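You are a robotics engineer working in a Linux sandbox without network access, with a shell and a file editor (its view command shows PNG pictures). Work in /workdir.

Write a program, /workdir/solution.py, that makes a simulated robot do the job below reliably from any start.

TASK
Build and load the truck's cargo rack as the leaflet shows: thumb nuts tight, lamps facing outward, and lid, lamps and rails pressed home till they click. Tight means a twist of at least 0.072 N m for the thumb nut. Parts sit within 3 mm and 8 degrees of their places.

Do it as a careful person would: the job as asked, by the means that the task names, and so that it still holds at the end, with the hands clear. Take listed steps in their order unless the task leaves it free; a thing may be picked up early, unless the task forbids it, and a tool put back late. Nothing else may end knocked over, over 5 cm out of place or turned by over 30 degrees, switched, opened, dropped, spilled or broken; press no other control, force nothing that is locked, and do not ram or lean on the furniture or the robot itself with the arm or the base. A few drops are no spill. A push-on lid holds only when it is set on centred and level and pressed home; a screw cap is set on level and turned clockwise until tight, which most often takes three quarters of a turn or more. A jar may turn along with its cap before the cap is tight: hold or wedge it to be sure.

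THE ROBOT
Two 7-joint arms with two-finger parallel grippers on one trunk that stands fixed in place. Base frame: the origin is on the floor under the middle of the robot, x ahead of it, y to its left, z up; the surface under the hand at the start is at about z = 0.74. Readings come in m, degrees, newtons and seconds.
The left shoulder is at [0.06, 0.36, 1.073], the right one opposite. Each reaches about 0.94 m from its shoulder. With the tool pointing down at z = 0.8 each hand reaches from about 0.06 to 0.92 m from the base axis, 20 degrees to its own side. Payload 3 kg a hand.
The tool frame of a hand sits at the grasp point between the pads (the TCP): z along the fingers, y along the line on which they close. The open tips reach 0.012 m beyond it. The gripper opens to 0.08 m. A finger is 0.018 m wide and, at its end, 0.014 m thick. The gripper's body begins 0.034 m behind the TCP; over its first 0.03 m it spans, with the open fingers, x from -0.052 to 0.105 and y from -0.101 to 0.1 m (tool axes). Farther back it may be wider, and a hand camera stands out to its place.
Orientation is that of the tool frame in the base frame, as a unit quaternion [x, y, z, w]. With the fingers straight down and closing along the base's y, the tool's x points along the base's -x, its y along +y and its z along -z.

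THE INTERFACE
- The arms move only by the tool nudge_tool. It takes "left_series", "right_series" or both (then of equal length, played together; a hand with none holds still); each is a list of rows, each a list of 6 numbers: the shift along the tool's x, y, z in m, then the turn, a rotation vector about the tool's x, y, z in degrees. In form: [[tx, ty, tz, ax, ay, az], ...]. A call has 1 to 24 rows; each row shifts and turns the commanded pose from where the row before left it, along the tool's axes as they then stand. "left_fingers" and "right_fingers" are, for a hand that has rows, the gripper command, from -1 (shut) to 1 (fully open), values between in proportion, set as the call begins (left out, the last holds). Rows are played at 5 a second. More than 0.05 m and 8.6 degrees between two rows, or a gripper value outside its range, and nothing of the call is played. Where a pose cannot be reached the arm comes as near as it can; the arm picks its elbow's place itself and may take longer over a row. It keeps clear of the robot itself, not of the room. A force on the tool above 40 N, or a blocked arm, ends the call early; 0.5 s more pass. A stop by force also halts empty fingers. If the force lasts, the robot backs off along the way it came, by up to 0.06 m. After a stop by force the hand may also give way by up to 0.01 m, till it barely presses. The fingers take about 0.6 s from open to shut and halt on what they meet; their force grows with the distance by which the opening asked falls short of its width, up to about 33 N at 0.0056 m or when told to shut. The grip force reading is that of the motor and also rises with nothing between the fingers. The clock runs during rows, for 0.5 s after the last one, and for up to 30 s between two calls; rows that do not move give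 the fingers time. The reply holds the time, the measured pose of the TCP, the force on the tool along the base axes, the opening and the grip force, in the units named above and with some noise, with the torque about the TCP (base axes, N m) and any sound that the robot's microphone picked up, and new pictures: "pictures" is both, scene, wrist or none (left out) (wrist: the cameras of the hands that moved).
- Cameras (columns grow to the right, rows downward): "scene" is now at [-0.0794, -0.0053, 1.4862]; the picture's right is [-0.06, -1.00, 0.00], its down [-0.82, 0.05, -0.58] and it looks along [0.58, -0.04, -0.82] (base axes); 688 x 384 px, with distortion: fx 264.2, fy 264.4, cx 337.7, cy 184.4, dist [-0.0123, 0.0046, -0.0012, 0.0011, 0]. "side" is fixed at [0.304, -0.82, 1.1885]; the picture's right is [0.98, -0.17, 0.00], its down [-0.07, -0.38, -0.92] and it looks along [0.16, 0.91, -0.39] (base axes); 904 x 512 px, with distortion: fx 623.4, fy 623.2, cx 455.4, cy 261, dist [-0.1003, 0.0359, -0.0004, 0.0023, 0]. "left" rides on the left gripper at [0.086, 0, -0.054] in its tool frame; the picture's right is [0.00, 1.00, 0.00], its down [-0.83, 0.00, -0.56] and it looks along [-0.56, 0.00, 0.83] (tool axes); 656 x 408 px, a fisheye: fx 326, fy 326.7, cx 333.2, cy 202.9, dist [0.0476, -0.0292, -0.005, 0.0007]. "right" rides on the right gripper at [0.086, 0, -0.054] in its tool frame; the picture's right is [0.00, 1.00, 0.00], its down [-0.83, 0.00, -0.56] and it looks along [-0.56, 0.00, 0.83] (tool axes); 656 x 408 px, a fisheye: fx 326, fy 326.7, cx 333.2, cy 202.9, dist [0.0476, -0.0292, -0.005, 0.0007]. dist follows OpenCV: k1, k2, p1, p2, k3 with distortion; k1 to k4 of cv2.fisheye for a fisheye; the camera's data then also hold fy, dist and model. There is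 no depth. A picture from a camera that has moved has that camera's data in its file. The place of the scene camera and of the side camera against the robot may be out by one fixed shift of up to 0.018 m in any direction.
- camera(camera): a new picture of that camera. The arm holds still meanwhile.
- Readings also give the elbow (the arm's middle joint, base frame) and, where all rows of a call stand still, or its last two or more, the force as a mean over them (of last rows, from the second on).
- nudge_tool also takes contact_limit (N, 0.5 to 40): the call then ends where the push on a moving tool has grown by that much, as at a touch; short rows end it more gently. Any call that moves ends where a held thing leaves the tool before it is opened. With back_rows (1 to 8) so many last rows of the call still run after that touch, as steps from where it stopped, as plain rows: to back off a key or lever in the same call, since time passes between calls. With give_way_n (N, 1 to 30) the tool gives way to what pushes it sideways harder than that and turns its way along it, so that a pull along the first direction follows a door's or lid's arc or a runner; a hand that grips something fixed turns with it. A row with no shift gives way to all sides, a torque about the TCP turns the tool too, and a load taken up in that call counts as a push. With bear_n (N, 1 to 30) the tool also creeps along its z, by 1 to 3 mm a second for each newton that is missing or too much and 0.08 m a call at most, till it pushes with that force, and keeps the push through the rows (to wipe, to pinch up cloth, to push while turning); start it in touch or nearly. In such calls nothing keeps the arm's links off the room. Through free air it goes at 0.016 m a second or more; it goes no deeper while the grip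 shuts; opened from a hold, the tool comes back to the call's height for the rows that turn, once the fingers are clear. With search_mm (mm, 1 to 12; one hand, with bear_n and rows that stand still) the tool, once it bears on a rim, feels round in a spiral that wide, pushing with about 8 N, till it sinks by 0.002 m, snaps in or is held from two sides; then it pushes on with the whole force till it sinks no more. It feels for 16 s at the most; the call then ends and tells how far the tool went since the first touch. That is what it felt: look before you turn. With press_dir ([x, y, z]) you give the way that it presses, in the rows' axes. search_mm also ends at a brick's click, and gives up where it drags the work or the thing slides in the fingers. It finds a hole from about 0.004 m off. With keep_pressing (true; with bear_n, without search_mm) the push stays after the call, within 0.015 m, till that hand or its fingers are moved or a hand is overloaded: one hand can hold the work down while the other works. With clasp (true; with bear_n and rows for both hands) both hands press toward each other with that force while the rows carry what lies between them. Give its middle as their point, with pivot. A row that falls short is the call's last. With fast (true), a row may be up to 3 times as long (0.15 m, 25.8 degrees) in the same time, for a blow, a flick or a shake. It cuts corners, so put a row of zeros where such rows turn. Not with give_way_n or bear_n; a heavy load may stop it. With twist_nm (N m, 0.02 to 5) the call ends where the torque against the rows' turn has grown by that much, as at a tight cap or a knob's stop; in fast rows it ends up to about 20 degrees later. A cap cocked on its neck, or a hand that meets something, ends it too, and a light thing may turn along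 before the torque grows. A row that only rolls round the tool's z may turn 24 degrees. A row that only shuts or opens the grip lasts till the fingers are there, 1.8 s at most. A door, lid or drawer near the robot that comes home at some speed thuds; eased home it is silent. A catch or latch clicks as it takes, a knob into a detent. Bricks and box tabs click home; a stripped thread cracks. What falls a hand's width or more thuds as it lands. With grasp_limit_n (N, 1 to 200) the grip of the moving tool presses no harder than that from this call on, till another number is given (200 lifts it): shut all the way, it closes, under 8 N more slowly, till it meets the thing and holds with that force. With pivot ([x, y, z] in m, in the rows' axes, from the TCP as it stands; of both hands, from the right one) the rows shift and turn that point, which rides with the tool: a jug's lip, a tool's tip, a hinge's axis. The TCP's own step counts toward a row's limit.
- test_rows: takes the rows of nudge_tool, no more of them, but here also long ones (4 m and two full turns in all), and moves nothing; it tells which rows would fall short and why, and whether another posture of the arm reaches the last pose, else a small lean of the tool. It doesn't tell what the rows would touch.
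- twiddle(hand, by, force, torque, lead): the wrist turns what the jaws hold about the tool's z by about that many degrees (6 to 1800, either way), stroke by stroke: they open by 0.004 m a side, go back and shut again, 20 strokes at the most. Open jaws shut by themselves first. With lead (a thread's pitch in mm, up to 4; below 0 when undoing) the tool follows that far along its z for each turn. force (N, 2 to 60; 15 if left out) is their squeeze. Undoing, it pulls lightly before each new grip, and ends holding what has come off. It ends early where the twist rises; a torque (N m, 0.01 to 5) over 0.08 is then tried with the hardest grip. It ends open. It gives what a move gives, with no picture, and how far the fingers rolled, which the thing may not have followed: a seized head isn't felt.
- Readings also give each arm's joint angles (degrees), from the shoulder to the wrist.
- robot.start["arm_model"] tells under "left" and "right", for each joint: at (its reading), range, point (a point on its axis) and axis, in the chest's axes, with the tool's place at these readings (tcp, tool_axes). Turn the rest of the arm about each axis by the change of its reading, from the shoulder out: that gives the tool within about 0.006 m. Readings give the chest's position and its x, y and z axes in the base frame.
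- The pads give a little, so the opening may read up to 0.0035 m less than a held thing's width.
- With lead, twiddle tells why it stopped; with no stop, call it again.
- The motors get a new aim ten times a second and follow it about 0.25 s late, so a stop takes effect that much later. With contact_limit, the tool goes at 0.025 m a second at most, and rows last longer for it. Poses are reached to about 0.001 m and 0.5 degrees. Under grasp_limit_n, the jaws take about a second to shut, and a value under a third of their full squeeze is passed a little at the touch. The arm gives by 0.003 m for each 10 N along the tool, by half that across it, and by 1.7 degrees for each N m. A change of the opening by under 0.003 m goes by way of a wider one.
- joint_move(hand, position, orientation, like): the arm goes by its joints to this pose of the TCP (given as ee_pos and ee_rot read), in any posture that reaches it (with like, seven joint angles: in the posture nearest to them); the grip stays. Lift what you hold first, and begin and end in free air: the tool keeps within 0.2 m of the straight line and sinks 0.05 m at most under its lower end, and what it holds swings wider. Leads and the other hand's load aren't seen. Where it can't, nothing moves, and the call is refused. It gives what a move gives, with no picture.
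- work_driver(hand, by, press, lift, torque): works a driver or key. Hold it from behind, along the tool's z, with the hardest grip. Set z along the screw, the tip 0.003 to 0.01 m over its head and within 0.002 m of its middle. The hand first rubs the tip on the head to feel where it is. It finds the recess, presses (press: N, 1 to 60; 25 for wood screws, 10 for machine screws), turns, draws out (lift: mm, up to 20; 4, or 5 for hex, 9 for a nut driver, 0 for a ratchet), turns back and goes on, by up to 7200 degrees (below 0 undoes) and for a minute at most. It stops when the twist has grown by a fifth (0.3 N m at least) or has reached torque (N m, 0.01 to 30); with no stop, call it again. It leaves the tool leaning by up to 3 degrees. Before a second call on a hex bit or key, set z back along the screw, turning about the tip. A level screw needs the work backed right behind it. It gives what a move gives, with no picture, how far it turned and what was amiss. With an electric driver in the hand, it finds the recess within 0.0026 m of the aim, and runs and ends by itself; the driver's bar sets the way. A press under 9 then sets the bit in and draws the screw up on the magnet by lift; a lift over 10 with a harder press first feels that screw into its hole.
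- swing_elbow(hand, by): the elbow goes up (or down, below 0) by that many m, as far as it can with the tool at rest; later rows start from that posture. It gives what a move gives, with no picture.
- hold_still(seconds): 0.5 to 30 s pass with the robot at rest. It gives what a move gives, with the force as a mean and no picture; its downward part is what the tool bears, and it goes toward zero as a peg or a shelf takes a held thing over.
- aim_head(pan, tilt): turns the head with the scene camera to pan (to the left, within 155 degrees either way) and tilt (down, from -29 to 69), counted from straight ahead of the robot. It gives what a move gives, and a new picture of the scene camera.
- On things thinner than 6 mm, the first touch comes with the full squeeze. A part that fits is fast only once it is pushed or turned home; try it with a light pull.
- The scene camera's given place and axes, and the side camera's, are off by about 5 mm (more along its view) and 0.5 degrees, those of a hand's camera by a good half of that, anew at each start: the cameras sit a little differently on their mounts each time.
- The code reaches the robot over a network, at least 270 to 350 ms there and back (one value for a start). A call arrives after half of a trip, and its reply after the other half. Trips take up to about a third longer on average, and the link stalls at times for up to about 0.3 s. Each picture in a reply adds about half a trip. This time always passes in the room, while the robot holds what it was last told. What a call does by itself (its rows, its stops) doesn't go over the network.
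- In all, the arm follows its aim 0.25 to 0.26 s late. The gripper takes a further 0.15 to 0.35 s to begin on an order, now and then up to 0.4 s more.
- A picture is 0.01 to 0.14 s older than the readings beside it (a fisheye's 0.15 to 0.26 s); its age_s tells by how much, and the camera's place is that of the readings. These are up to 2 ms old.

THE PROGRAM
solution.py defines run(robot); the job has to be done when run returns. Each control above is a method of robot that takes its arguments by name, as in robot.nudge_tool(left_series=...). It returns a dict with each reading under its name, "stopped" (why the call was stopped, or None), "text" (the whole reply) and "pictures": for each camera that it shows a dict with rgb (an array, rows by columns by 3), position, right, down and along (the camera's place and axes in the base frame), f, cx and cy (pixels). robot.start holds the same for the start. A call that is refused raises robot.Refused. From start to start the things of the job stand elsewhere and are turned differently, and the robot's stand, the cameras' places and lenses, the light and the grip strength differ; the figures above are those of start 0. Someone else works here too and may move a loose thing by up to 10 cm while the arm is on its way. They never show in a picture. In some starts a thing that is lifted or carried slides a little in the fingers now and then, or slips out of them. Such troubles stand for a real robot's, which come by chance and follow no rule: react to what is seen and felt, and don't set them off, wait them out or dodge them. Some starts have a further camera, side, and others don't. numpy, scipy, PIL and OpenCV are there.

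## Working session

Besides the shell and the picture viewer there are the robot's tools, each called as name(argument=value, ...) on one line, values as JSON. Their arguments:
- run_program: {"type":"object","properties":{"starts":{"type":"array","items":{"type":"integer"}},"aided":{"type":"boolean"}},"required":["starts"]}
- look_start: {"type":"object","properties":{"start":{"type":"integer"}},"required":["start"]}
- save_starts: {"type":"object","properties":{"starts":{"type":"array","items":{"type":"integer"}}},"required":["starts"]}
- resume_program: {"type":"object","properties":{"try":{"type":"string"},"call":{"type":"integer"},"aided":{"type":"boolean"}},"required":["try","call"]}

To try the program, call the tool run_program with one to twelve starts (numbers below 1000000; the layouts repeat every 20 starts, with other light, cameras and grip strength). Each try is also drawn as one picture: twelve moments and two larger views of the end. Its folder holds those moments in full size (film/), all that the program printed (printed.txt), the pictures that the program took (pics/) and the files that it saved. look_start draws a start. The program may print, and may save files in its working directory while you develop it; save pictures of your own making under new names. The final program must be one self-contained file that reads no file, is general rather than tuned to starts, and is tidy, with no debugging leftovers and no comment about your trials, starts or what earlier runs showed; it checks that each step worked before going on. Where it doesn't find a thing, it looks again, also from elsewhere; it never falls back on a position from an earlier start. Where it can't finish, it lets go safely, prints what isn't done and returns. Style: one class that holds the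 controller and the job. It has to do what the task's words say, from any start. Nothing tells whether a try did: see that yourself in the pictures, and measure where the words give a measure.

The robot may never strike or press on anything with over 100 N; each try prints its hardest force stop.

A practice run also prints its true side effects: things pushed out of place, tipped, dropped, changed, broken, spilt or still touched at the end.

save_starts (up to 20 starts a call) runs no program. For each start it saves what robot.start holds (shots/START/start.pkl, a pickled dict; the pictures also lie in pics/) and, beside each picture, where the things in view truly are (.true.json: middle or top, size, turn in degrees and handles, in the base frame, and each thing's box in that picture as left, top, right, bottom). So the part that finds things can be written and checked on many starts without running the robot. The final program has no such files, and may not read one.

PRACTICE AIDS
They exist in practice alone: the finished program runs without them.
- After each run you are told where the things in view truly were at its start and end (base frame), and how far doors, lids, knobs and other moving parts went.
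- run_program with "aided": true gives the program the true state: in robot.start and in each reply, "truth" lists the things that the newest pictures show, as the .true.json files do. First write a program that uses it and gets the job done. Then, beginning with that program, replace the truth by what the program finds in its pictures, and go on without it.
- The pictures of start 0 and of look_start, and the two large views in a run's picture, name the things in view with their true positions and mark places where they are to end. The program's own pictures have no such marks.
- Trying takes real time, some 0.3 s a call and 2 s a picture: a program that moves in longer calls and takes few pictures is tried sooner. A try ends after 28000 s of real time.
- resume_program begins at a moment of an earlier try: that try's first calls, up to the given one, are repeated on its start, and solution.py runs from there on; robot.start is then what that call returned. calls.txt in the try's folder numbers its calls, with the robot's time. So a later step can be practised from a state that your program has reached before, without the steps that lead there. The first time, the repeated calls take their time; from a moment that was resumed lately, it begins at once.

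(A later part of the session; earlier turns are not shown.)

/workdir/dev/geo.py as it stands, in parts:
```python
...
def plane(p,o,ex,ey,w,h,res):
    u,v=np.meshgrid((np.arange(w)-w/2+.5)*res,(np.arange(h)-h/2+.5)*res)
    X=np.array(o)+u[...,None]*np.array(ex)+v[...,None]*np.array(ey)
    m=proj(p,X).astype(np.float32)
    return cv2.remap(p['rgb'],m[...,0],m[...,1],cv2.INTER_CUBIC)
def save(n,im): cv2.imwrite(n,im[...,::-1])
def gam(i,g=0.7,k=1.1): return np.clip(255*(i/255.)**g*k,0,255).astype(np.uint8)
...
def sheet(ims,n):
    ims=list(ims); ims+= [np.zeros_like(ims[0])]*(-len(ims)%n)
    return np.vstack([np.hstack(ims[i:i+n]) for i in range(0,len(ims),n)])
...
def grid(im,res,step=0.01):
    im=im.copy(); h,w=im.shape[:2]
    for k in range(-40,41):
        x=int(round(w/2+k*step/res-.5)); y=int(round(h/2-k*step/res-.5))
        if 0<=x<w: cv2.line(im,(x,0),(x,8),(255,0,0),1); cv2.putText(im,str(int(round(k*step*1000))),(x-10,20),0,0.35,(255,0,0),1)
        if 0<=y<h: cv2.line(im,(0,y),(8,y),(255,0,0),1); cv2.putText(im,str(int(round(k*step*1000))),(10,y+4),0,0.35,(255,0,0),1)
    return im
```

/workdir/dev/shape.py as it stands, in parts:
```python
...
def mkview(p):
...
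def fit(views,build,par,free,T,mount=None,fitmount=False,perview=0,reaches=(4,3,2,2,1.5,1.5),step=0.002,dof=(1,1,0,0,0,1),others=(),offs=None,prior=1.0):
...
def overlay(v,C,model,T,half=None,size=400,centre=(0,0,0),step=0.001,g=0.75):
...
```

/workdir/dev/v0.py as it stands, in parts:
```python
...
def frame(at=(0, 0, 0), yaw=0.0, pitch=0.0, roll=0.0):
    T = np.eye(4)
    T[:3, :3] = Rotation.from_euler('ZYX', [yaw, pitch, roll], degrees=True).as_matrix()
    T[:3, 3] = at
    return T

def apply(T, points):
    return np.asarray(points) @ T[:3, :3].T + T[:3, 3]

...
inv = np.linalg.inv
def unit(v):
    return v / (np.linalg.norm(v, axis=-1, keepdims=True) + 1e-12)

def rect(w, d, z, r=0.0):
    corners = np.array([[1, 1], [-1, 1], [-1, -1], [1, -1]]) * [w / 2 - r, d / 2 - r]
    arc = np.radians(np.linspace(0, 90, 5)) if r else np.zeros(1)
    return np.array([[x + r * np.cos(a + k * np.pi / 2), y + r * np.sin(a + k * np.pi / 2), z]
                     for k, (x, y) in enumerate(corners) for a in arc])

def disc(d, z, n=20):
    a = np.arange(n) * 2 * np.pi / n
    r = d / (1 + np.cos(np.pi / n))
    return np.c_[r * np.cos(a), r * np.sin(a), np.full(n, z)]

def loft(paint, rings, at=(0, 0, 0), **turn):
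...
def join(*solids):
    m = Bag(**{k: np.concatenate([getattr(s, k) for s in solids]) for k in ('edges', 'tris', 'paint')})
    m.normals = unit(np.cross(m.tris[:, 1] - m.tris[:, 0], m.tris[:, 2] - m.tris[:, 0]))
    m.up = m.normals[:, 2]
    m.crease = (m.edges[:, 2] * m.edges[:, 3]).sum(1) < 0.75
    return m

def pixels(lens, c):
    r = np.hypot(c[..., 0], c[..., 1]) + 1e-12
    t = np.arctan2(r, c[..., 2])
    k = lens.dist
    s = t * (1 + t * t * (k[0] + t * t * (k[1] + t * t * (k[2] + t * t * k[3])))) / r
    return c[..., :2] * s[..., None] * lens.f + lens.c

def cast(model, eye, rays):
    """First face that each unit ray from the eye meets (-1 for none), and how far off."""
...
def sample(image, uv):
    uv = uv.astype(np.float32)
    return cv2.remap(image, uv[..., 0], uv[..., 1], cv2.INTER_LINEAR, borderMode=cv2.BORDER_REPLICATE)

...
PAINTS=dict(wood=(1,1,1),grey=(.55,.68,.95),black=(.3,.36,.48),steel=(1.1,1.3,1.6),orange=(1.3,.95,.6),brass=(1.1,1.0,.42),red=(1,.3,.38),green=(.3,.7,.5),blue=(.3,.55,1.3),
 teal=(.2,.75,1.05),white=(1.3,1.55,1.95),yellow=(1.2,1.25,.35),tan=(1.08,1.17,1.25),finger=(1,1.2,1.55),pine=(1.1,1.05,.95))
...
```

View /workdir/v/a.png

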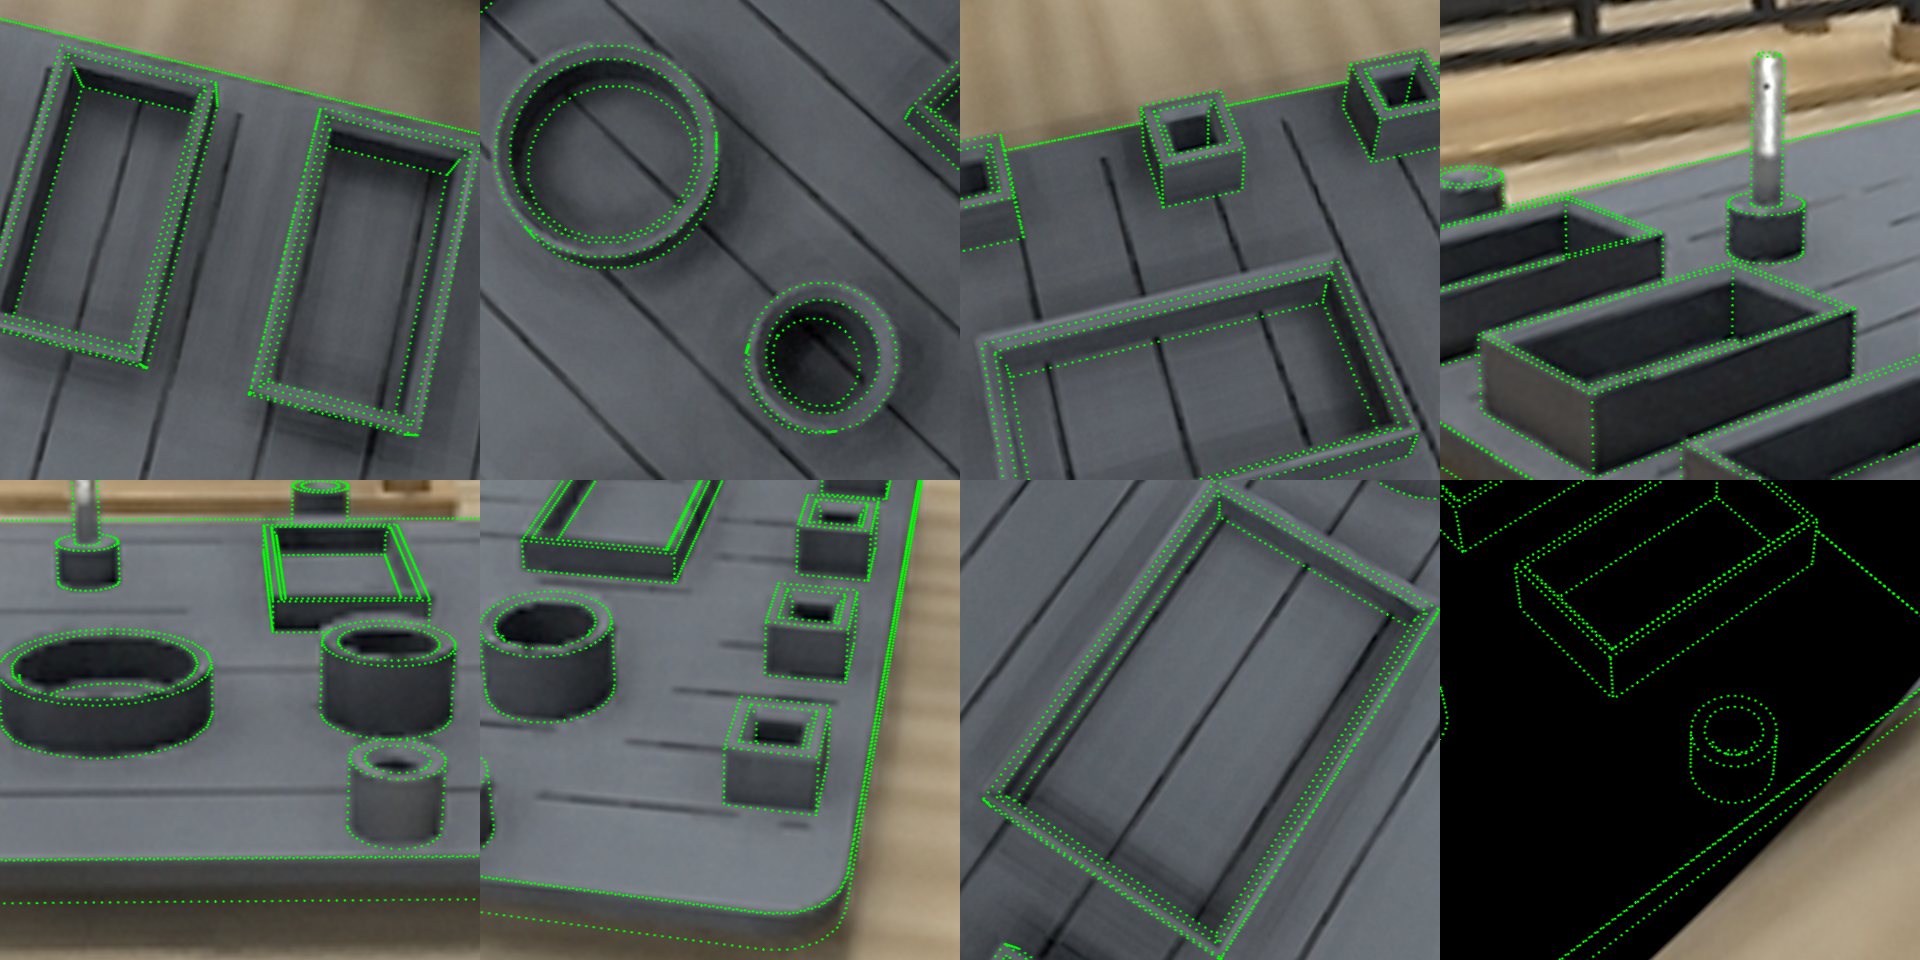

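```bash
cd /workdir/dev; cat > fparts.py <<'EOF'
from shape import *
from geo import save,sheet,label
import sys
def block(paint,w,d,z0,z1,at=(0,0,0),r=0,**k): return loft(paint,[rect(w,d,z0,r),rect(w,d,z1,r)],at,**k)
def lathe(paint,prof,at=(0,0,0),**k): return loft(paint,[disc(d,z) for d,z in prof],at,**k)
def slab(paint,prof,t,at=(0,0,0)): return loft(paint,[[(x,z,y) for x,z in prof] for y in(-t/2,t/2)],at,roll=90)
def can(p):
    return join(slab('red',[(-p.L/2,0),(p.L/2,0),(p.L/2,p.h0),(p.L/2-p.cx,p.h),(-p.L/2,p.h)],p.W),
      *[slab('red',[(p.a0,p.h),(p.a1,p.h),(p.b1,p.H),(p.b0,p.H)],p.t,(0,y*p.y,0)) for y in(-1,0,1)],
      lathe('black',[(p.cd,0),(p.cd,p.ch)],(p.kx,0,p.kz),pitch=p.ka))
def nut(p): return join(lathe('brass',[(p.d0,0),(p.d0,p.h0),(p.d,p.h0),(p.d,p.h),(p.dh,p.h)]),lathe('black',[(p.dh,p.h-1),(p.dh,p.h+0.05)]))
def lamp(p):
    return join(lathe('black',[(p.db,p.x0),(p.d,p.x1),(p.d,p.x2)],(0,0,p.z),pitch=90),lathe('steel',[(p.dz,p.x2),(p.dz,p.x3)],(0,0,p.z),pitch=90),
      lathe('yellow',[(p.dl,p.x3),(p.dl,p.x3+0.2)],(0,0,p.z),pitch=90),block('black',p.pw,p.pw,0,p.ph,(p.px,0,0)),block('black',p.cw,p.cd,p.ph,p.ch,(p.px,0,0)))
def lid(p): return join(loft('white',[rect(p.L,p.W,p.h0,p.r),rect(p.L,p.W,p.h-p.c,p.r),rect(p.L-2*p.c,p.W-2*p.c,p.h,p.r/2)]),block('white',p.l,p.w,0,p.h0))
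def box(p): return join(loft('teal',[rect(p.L,p.W,0,p.r),rect(p.L,p.W,p.h,p.r),rect(p.L-2*p.t,p.W-2*p.t,p.h,p.r/2),rect(p.L-2*p.t,p.W-2*p.t,p.f,p.r/2)]))
def chest(p): return join(block('tan',p.W,p.L,0,p.h,r=p.r),block('black',p.t,p.l,p.H-p.t,p.H),*[block('black',p.t,p.t,p.h,p.H-p.t,(0,s*(p.l-p.t)/2,0)) for s in(-1,1)])
def bottle(p): return join(lathe('yellow',[(p.d-2*p.c,0),(p.d,p.c),(p.d,p.h0),(p.d1,p.h1),(p.dn,p.h2),(p.dn,p.h),(p.dn-3,p.h),(p.dn-3,p.h2)]))
def ext(p): return join(lathe('red',[(p.d,0),(p.d,p.w0)]),lathe('white',[(p.d,p.w0),(p.d,p.w1)]),lathe('red',[(p.d,p.w1),(p.d,p.h0),(p.d1,p.h1)]),lathe('steel',[(p.dn,p.h1),(p.dn,p.h2)]),block('black',p.l,p.w,-p.t/2,p.t/2,(p.x,0,p.z),pitch=p.a))
def ladder(p): return join(block('orange',p.L,p.W,0,p.h,r=p.r),*[lathe('black',[(p.d,p.h-1),(p.d,p.h+.05)],(s*p.x,0,0)) for s in(-1,1)])
def rail(p):
    return join(*[s for y in(-p.y,p.y) for s in [loft('black',[rect(p.L,p.t,p.z1),rect(p.L,p.t,p.H-p.c),rect(p.L-2*p.c,p.t-2*p.c,p.H)],(0,y,0)),block('black',2*p.x,p.t2,p.z2,p.z3,(0,y,0)),
      *[block('black',p.pw,p.pd,p.z0,p.z1,(s*p.x,y,0)) for s in(-1,1)],*[block('black',p.uw,p.t2,p.z3,p.z1,(s*p.ux,y,0)) for s in(-1,1)],
      *[lathe('pine',[(p.sd,p.bh),(p.sd,p.z0)],(s*p.x,y,0)) for s in(-1,1)]]],block('pine',p.bl,p.bw,0,p.bh))
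log4=pickle.load(open('../runs/004_start0/log.pkl','rb')); log5=pickle.load(open('../runs/005_start0/log.pkl','rb'))
mount=pickle.load(open('deckfit.pkl','rb')).mount
J=dict(
 can=(can,dict(L=34,W=17,h=41,h0=34,cx=9,a0=-14,a1=8,b0=-12,b1=5,H=47,t=2.4,y=5.5,cd=7,ch=4.5,kx=12.5,kz=37.5,ka=38),(0.497,0.267,0.74,2),[20,21,22,23,24,25,16,15],[],0.033,24),
 nut=(nut,dict(d0=14,h0=4,d=22,h=16,dh=5.5),(0.557,0.202,0.74,0),[26,27,28,29,25,23],[],0.018,8),
 lamp=(lamp,dict(db=12,d=21,x0=-6.5,x1=-3.5,x2=4.5,x3=6.5,z=23.5,dz=20.5,dl=17,pw=6,ph=8,cw=9,cd=9,ch=13,px=0),(0.281,-0.008,0.74,-33),[39,40,41,42,43,38,36,37,48],[],0.022,17),
 lamp2=(lamp,dict(db=12,d=21,x0=-6.5,x1=-3.5,x2=4.5,x3=6.5,z=23.5,dz=20.5,dl=17,pw=6,ph=8,cw=9,cd=9,ch=13,px=0),(0.4,-0.152,0.74,2),[7,8,3,44,48],[25,22,23,24],0.022,17),
 lid=(lid,dict(L=56,W=36,h0=6,h=15,c=1,r=2,l=48,w=28),(0.303,-0.107,0.74,70),[44,45,46,47,48,42],[],0.04,8),
 box=(box,dict(L=54,W=34,h=30,r=3,t=2,f=2),(0.356,-0.293,0.74,180),[],[26,27,28,29,21,22,23],0.04,15),
 chest=(chest,dict(W=22,L=44,h=22,r=1.5,t=1.6,l=17,H=27),(0.627,-0.202,0.74,-88),[],[30,31,24],0.033,12),
 bottle=(bottle,dict(d=26,c=1,h0=33,d1=22,h1=37,dn=16,h2=39,h=47),(0.375,-0.207,0.74,0),[],[21,22,23,24,25,27,29],0.03,24),
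 ext=(ext,dict(d=14,w0=13,w1=24,h0=35,d1=7,h1=40,dn=4.5,h2=45,l=10,w=3,t=1.5,x=0,z=46.5,a=0),(0.426,-0.194,0.74,55),[],[21,22,23,24,25,29],0.03,24),
 ladder=(ladder,dict(L=104,W=30,h=5,r=7,d=6,x=36),(0.403,0.243,0.75,-105),[15,16,17,18,19,14],[],0.06,3),
 rail=(rail,dict(y=20,L=158,t=7,z1=32,H=42,c=1.5,x=75,t2=4,z2=17,z3=21,pw=8,pd=7,z0=13,uw=4,ux=25,sd=12,bh=4,bl=170,bw=58),(0.622,0.003,0.74,-94),[30,31,32,33,1,2,6,7,11,12],[],0.1,25))
if __name__=='__main__':
  ims=[]
  for k in sys.argv[1:]:
    f,par,pose,a,b,half,zc=J[k]
    V=[mkview(log4[i][1]['pictures']['left']) for i in a]+[mkview(log5[i][1]['pictures']['left']) for i in b]
    print(k)
    r=fit(V,f,par,[],frame(pose[:3],pose[3]),mount,False,0,(12,8,6,4,3) if k=='rail' else (5,4,3),0.001)
    r=fit(V,f,par,list(par),r.T,mount,False,1e8,(5,4,4,3,3,2,2,2,1.5,1.5),0.0007,prior=3)
    ims+=[overlay(V[i],V[i].T@mount@r.offs[i],r.model,r.T,half,320,(0,0,zc/1000),half/25) for i in (list(range(len(V)))*2)[:6]]
    acc={}
    for v,o in zip(V,r.offs):
        G=inv(v.T@mount@o)@r.T; eye=inv(G)[:3,3]
        X=r.model.tris.reshape(-1,3); X=np.random.uniform(X.min(0),X.max(0),(3000,3)); fc=cast(r.model,eye,unit(X-eye))[0]
        uv=pixels(v,apply(G,X)); ok=(fc>=0)&(uv>0).all(1)&(uv<[655,270]).all(1)
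        if not ok.any(): continue
        col=sample(v.im,uv[ok][:,None])[:,0]/(0.72+0.28*r.model.up[fc[ok]])[:,None]
        for q in set(r.model.paint[fc[ok]]): acc.setdefault(list(PAINTS)[q],[]).append(col[r.model.paint[fc[ok]]==q])
    print({k:np.round(np.median(np.concatenate(v),0),2).tolist() for k,v in acc.items()})
  save('../v/a.png',sheet(ims,6))
EOF
time python3 fparts.py can nut lamp lamp2 lid
```

```text
can
n 2285 median px 1.03 pose [496.83 267.5  740.  ] 2.48 mount [ 0.49 -1.33 -1.01  0.49  1.93  0.11]
n 3494 median px 0.415 pose [496.84 267.57 740.  ] 1.71 mount [ 0.49 -1.33 -1.01  0.49  1.93  0.11]
L=34.25, W=16.59, h=39.62, h0=35.43, cx=8.70, a0=-14.45, a1=6.95, b0=-13.13, b1=3.82, H=45.80, t=1.77, y=5.00, cd=6.85, ch=3.63, kx=12.74, kz=38.30, ka=37.65
{'black': [0.22, 0.2, 0.25], 'red': [0.84, 0.34, 0.38]}
nut
n 629 median px 0.642 pose [556.96 201.98 740.  ] -4.14 mount [ 0.49 -1.33 -1.01  0.49  1.93  0.11]
n 881 median px 0.416 pose [556.94 202.02 740.  ] -8.35 mount [ 0.49 -1.33 -1.01  0.49  1.93  0.11]
d0=13.03, h0=5.66, d=21.76, h=15.95, dh=5.60
{'black': [0.33, 0.23, 0.12], 'brass': [0.95, 0.84, 0.4]}
lamp
n 1177 median px 1.004 pose [282.08  -8.6  740.  ] -35.17 mount [ 0.49 -1.33 -1.01  0.49  1.93  0.11]
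n 1743 median px 0.334 pose [282.05  -8.55 740.  ] -33.35 mount [ 0.49 -1.33 -1.01  0.49  1.93  0.11]
db=12.56, d=20.36, x0=-7.00, x1=-3.68, x2=5.13, x3=6.62, z=23.54, dz=20.62, dl=17.00, pw=5.60, ph=8.81, cw=9.63, cd=9.21, ch=13.21, px=-0.07
{'black': [0.34, 0.39, 0.51], 'steel': [0.87, 0.95, 1.11]}
lamp2
n 1281 median px 1.038 pose [ 400.95 -151.82  740.  ] 1.21 mount [ 0.49 -1.33 -1.01  0.49  1.93  0.11]
n 1895 median px 0.307 pose [ 400.82 -151.73  740.  ] 1.79 mount [ 0.49 -1.33 -1.01  0.49  1.93  0.11]
db=12.24, d=20.33, x0=-6.90, x1=-3.68, x2=5.03, x3=6.64, z=24.05, dz=20.64, dl=18.09, pw=5.74, ph=9.58, cw=9.65, cd=9.35, ch=14.63, px=-0.09
{'black': [0.33, 0.38, 0.48], 'steel': [1.15, 1.26, 1.4], 'yellow': [1.48, 1.38, 0.79]}
lid
n 2181 median px 0.795 pose [ 302.66 -106.35  740.  ] 69.72 mount [ 0.49 -1.33 -1.01  0.49  1.93  0.11]
n 3451 median px 0.214 pose [ 302.61 -106.32  740.  ] 69.69 mount [ 0.49 -1.33 -1.01  0.49  1.93  0.11]
L=56.07, W=36.25, h0=7.80, h=13.70, c=0.00, r=2.31, l=48.03, w=24.05
{'white': [1.37, 1.59, 2.03]}
real	0m3.584s
user	0m6.400s
sys	0m0.136s
```

View /workdir/v/a.png

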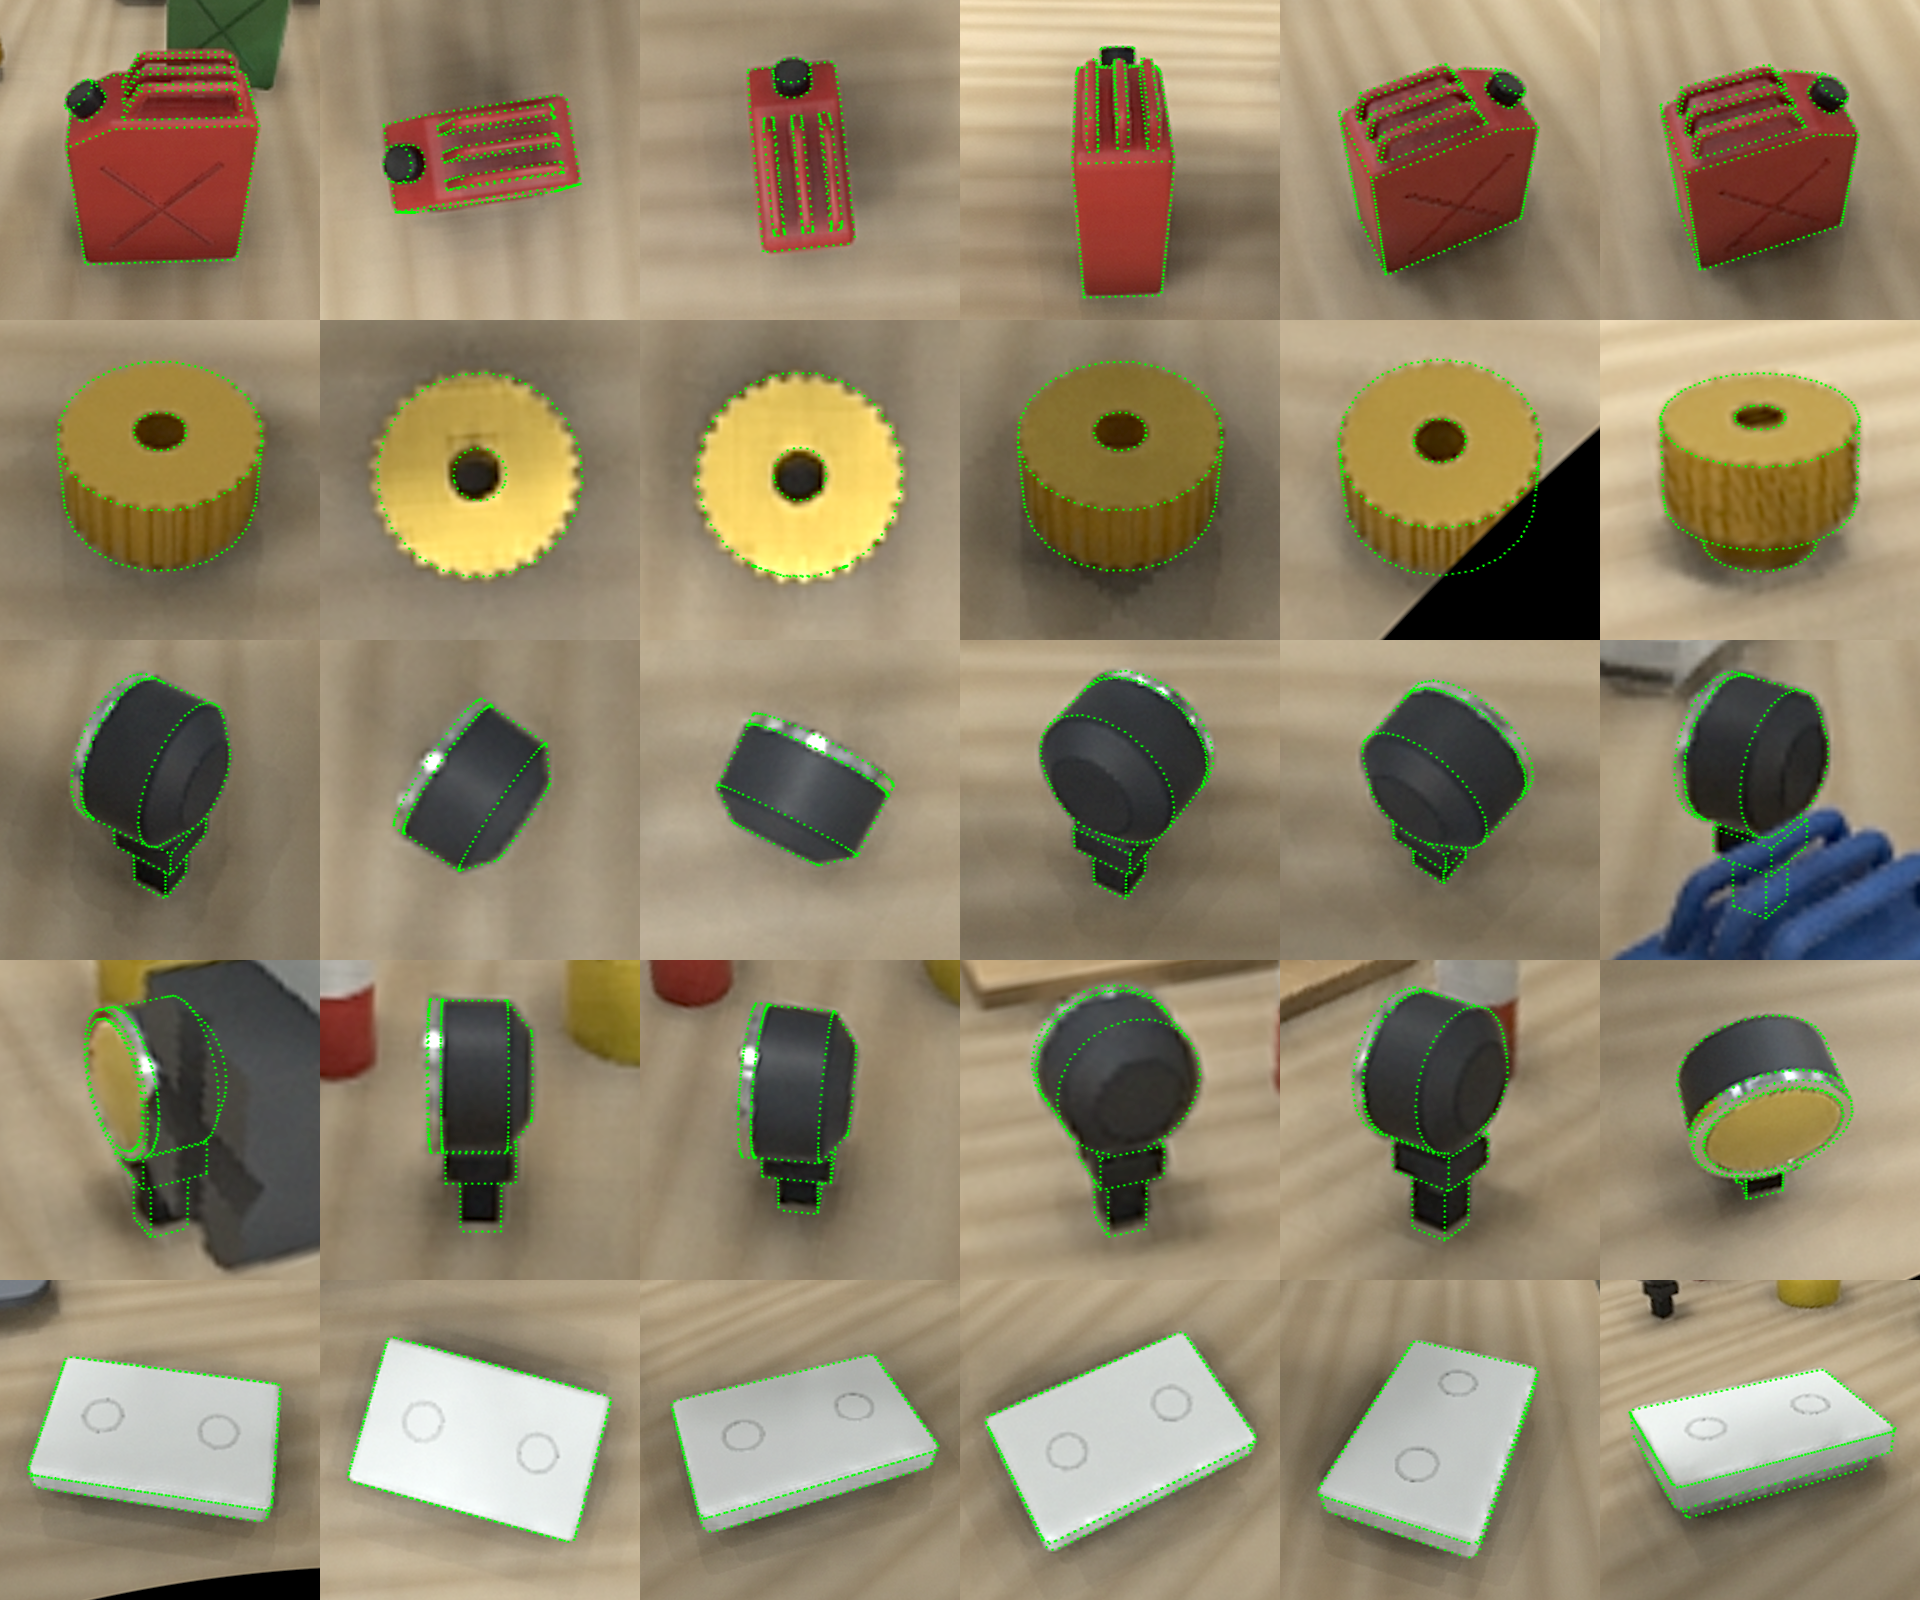

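```bash
cd /workdir/dev; time python3 fparts.py box chest bottle ext ladder rail
```

```text
box
n 2357 median px 1.294 pose [ 355.78 -292.74  740.  ] 179.72 mount [ 0.49 -1.33 -1.01  0.49  1.93  0.11]
n 3266 median px 0.411 pose [ 355.71 -292.8   740.  ] 179.98 mount [ 0.49 -1.33 -1.01  0.49  1.93  0.11]
L=53.57, W=33.29, h=29.43, r=3.37, t=2.24, f=3.12
{'teal': [0.27, 0.63, 0.81]}
chest
n 696 median px 0.687 pose [ 626.95 -201.25  740.  ] -88.21 mount [ 0.49 -1.33 -1.01  0.49  1.93  0.11]
n 935 median px 0.387 pose [ 627.07 -201.6   740.  ] -88.32 mount [ 0.49 -1.33 -1.01  0.49  1.93  0.11]
W=22.49, L=44.01, h=21.51, r=0.92, t=1.27, l=16.42, H=26.22
{'black': [0.43, 0.45, 0.48], 'tan': [1.13, 1.19, 1.24]}
bottle
n 1338 median px 0.932 pose [ 375.05 -206.62  740.  ] -0.33 mount [ 0.49 -1.33 -1.01  0.49  1.93  0.11]
n 1817 median px 0.368 pose [ 374.99 -206.55  740.  ] -5.58 mount [ 0.49 -1.33 -1.01  0.49  1.93  0.11]
d=24.86, c=0.61, h0=31.74, d1=22.04, h1=37.04, dn=15.91, h2=39.15, h=47.40
{'yellow': [1.29, 1.2, 0.39]}
ext
n 1000 median px 1.213 pose [ 426.33 -194.13  740.  ] 54.5 mount [ 0.49 -1.33 -1.01  0.49  1.93  0.11]
n 1634 median px 0.298 pose [ 426.38 -194.06  740.  ] 54.88 mount [ 0.49 -1.33 -1.01  0.49  1.93  0.11]
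d=13.75, w0=15.66, w1=27.06, h0=33.76, d1=5.27, h1=40.01, dn=4.63, h2=43.84, l=9.76, w=2.78, t=1.60, x=-1.03, z=45.28, a=0.01
{'black': [0.32, 0.35, 0.43], 'white': [1.53, 1.64, 1.95], 'steel': [1.09, 0.88, 0.89], 'red': [1.16, 0.46, 0.48]}
ladder
n 2061 median px 0.474 pose [403.21 243.64 750.  ] -104.8 mount [ 0.49 -1.33 -1.01  0.49  1.93  0.11]
n 2955 median px 0.266 pose [403.3  243.67 750.  ] -104.77 mount [ 0.49 -1.33 -1.01  0.49  1.93  0.11]
L=104.33, W=30.12, h=4.73, r=6.10, d=6.27, x=36.07
{'black': [0.51, 0.25, 0.11], 'orange': [1.23, 0.78, 0.44]}
rail
n 4109 median px 1.687 pose [621.94   3.47 740.  ] -94.47 mount [ 0.49 -1.33 -1.01  0.49  1.93  0.11]
n 5858 median px 0.578 pose [622.39   3.2  740.  ] -95.14 mount [ 0.49 -1.33 -1.01  0.49  1.93  0.11]
y=20.14, L=156.71, t=6.82, z1=33.80, H=40.36, c=0.01, x=74.80, t2=4.09, z2=16.39, z3=21.61, pw=8.98, pd=6.42, z0=14.39, uw=3.35, ux=25.37, sd=12.77, bh=3.47, bl=168.19, bw=60.40
{'black': [0.77, 0.76, 0.77], 'pine': [0.65, 0.63, 0.62]}
real	0m8.080s
user	0m15.525s
sys	0m0.108s
```

View /workdir/v/a.png

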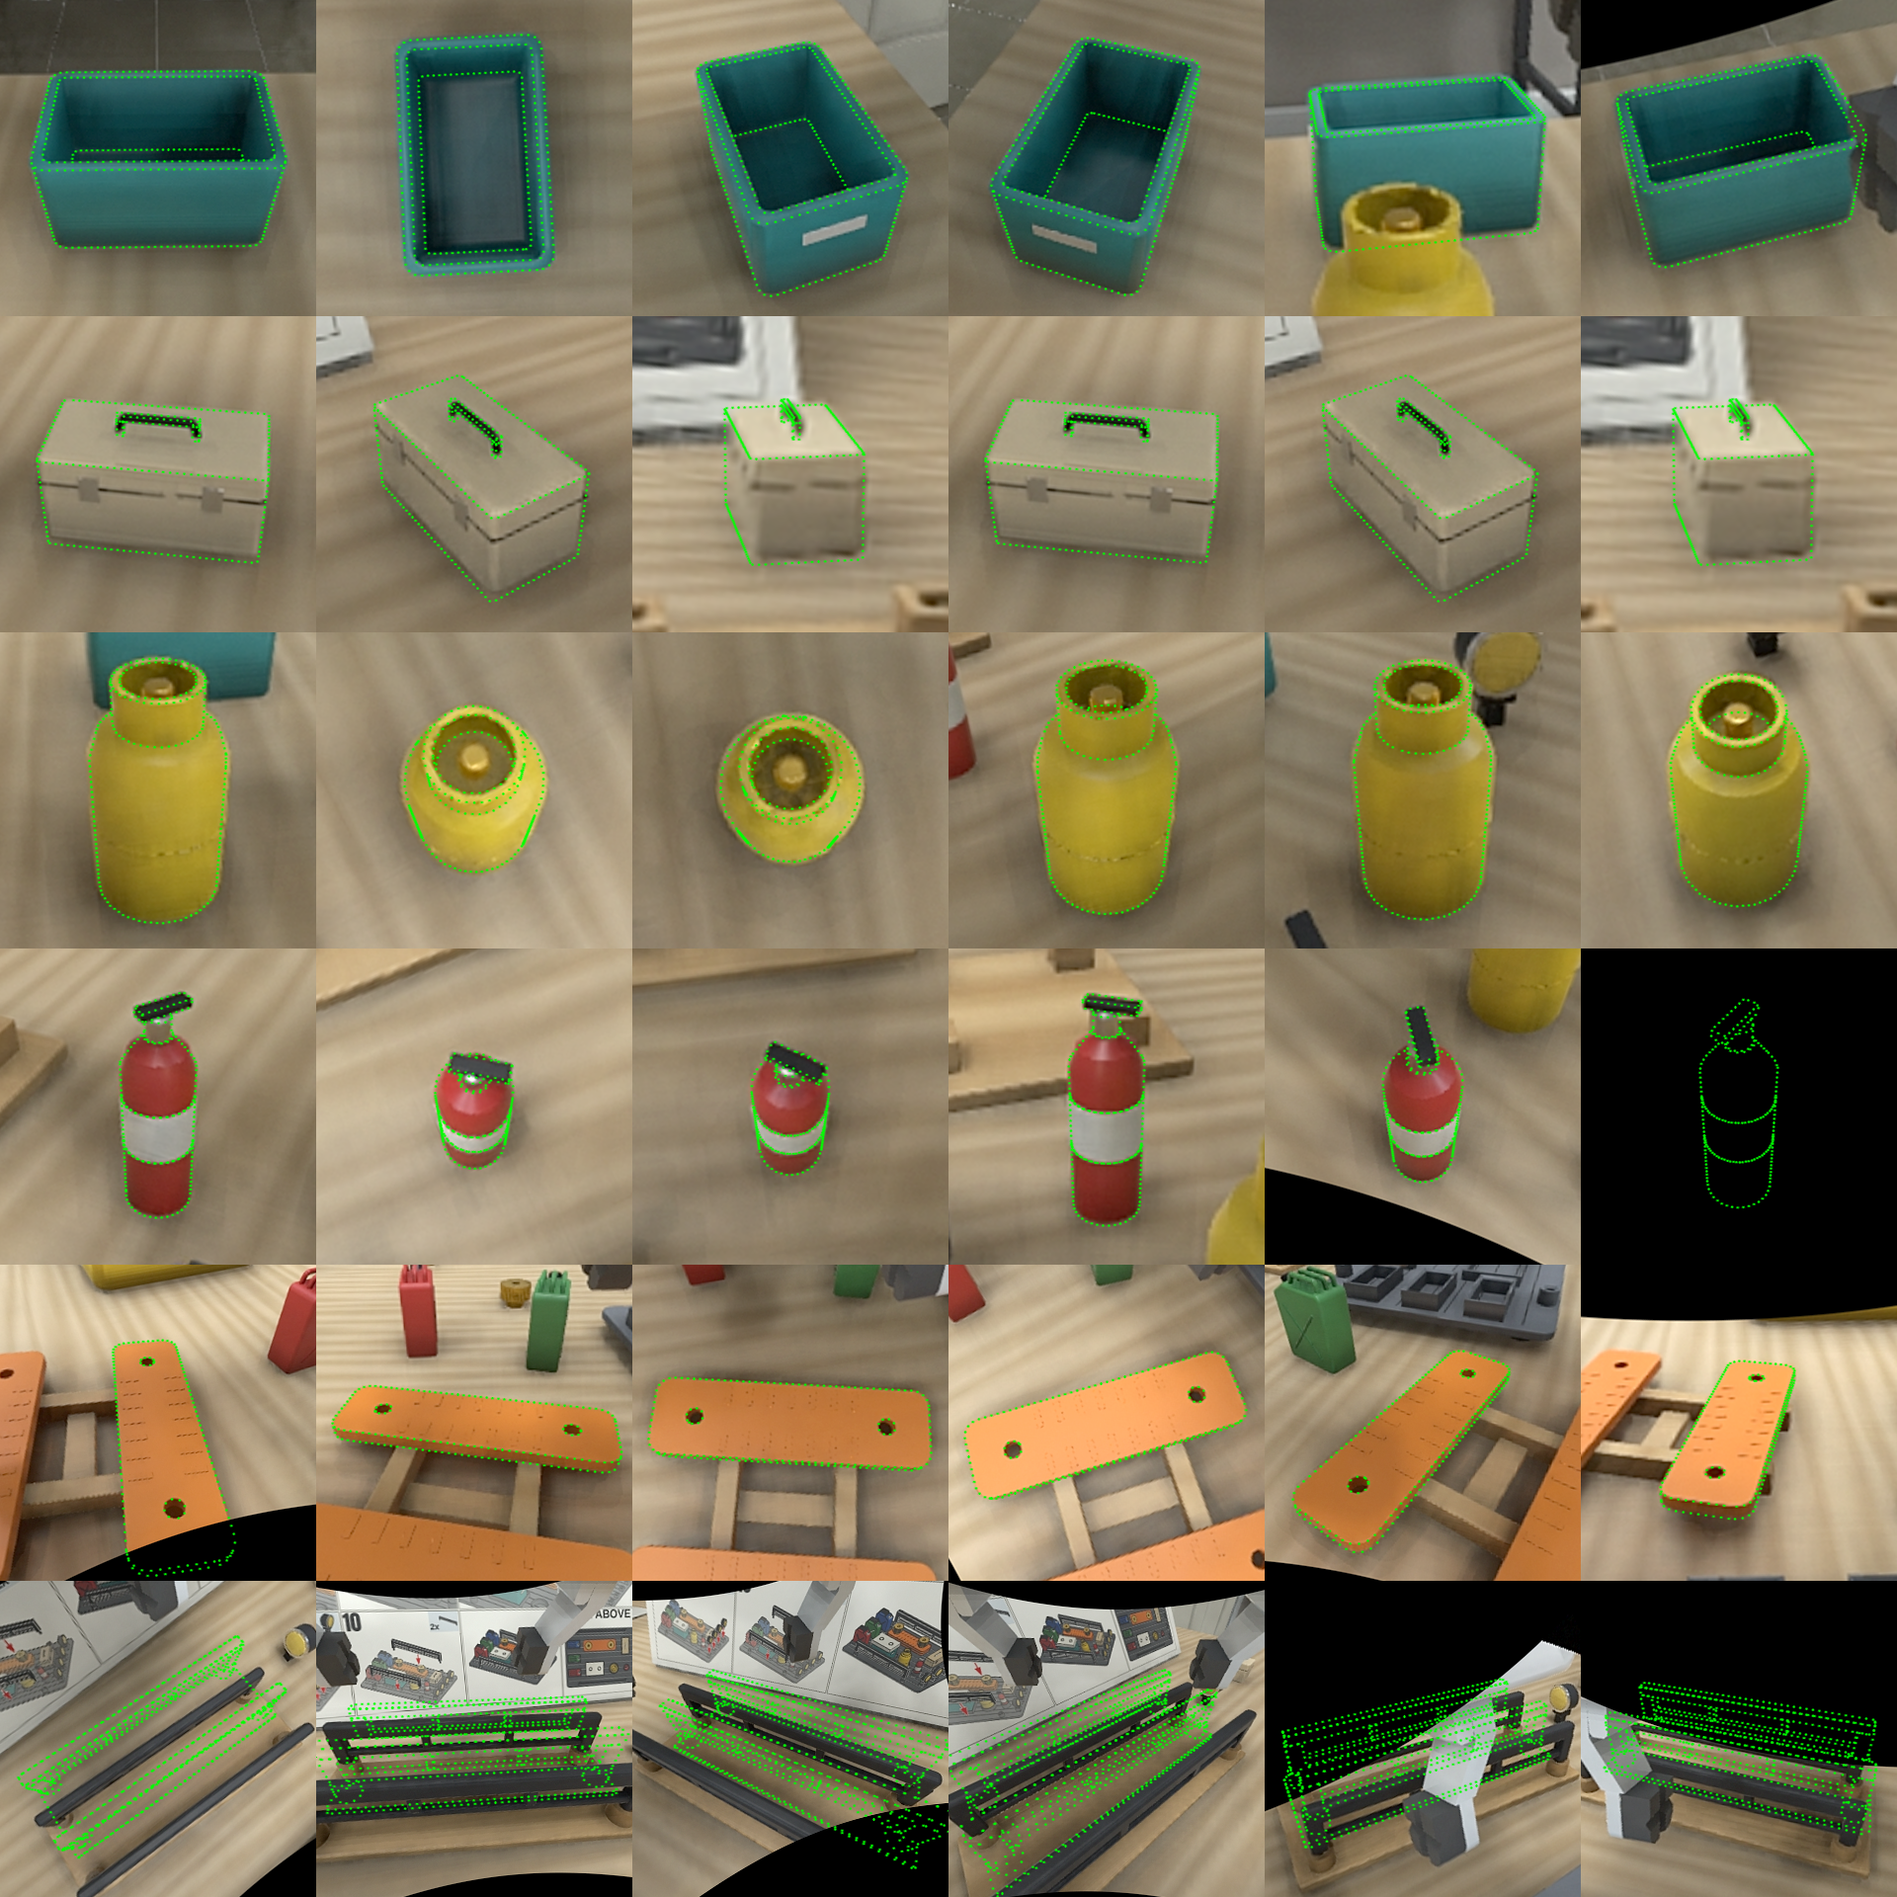

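```bash
cd /workdir/dev; python3 -c "
from geo import *
P=pickle.load(open('P4.pkl','rb'))
res=0.0003
a=grid(gam(plane(P[30],[0.6,0.0,0.778],[0,-1,0],[-1,0,0],700,400,res)),res,0.02)
b=grid(gam(plane(P[31],[0.575,0.0,0.77],[0,-1,0],[0,0,-1],700,400,res)),res,0.01)
c=grid(gam(plane(P[-4],[0.4,-0.12,0.98],[-1,0,0],[0,0,-1],700,400,0.0004)),0.0004,0.02)
d=grid(gam(plane(P[-2],[0.4,-0.12,0.98],[-1,0,0],[0,0,-1],700,400,0.0004)),0.0004,0.02)
L,tr=pickle.load(open('../runs/006_start0/log.pkl','rb'))
e=gam(L[2][1]['pictures']['left']['rgb'][::-1,::-1]); f=gam(L[2][1]['pictures']['right']['rgb'][::-1,::-1])
e,f=[cv2.copyMakeBorder(i[:400],0,0,0,44,0) for i in(e,f)]
save('../v/a.png',sheet([a,b,c,d,e,f],2))
"
```

```text
(no output)
```

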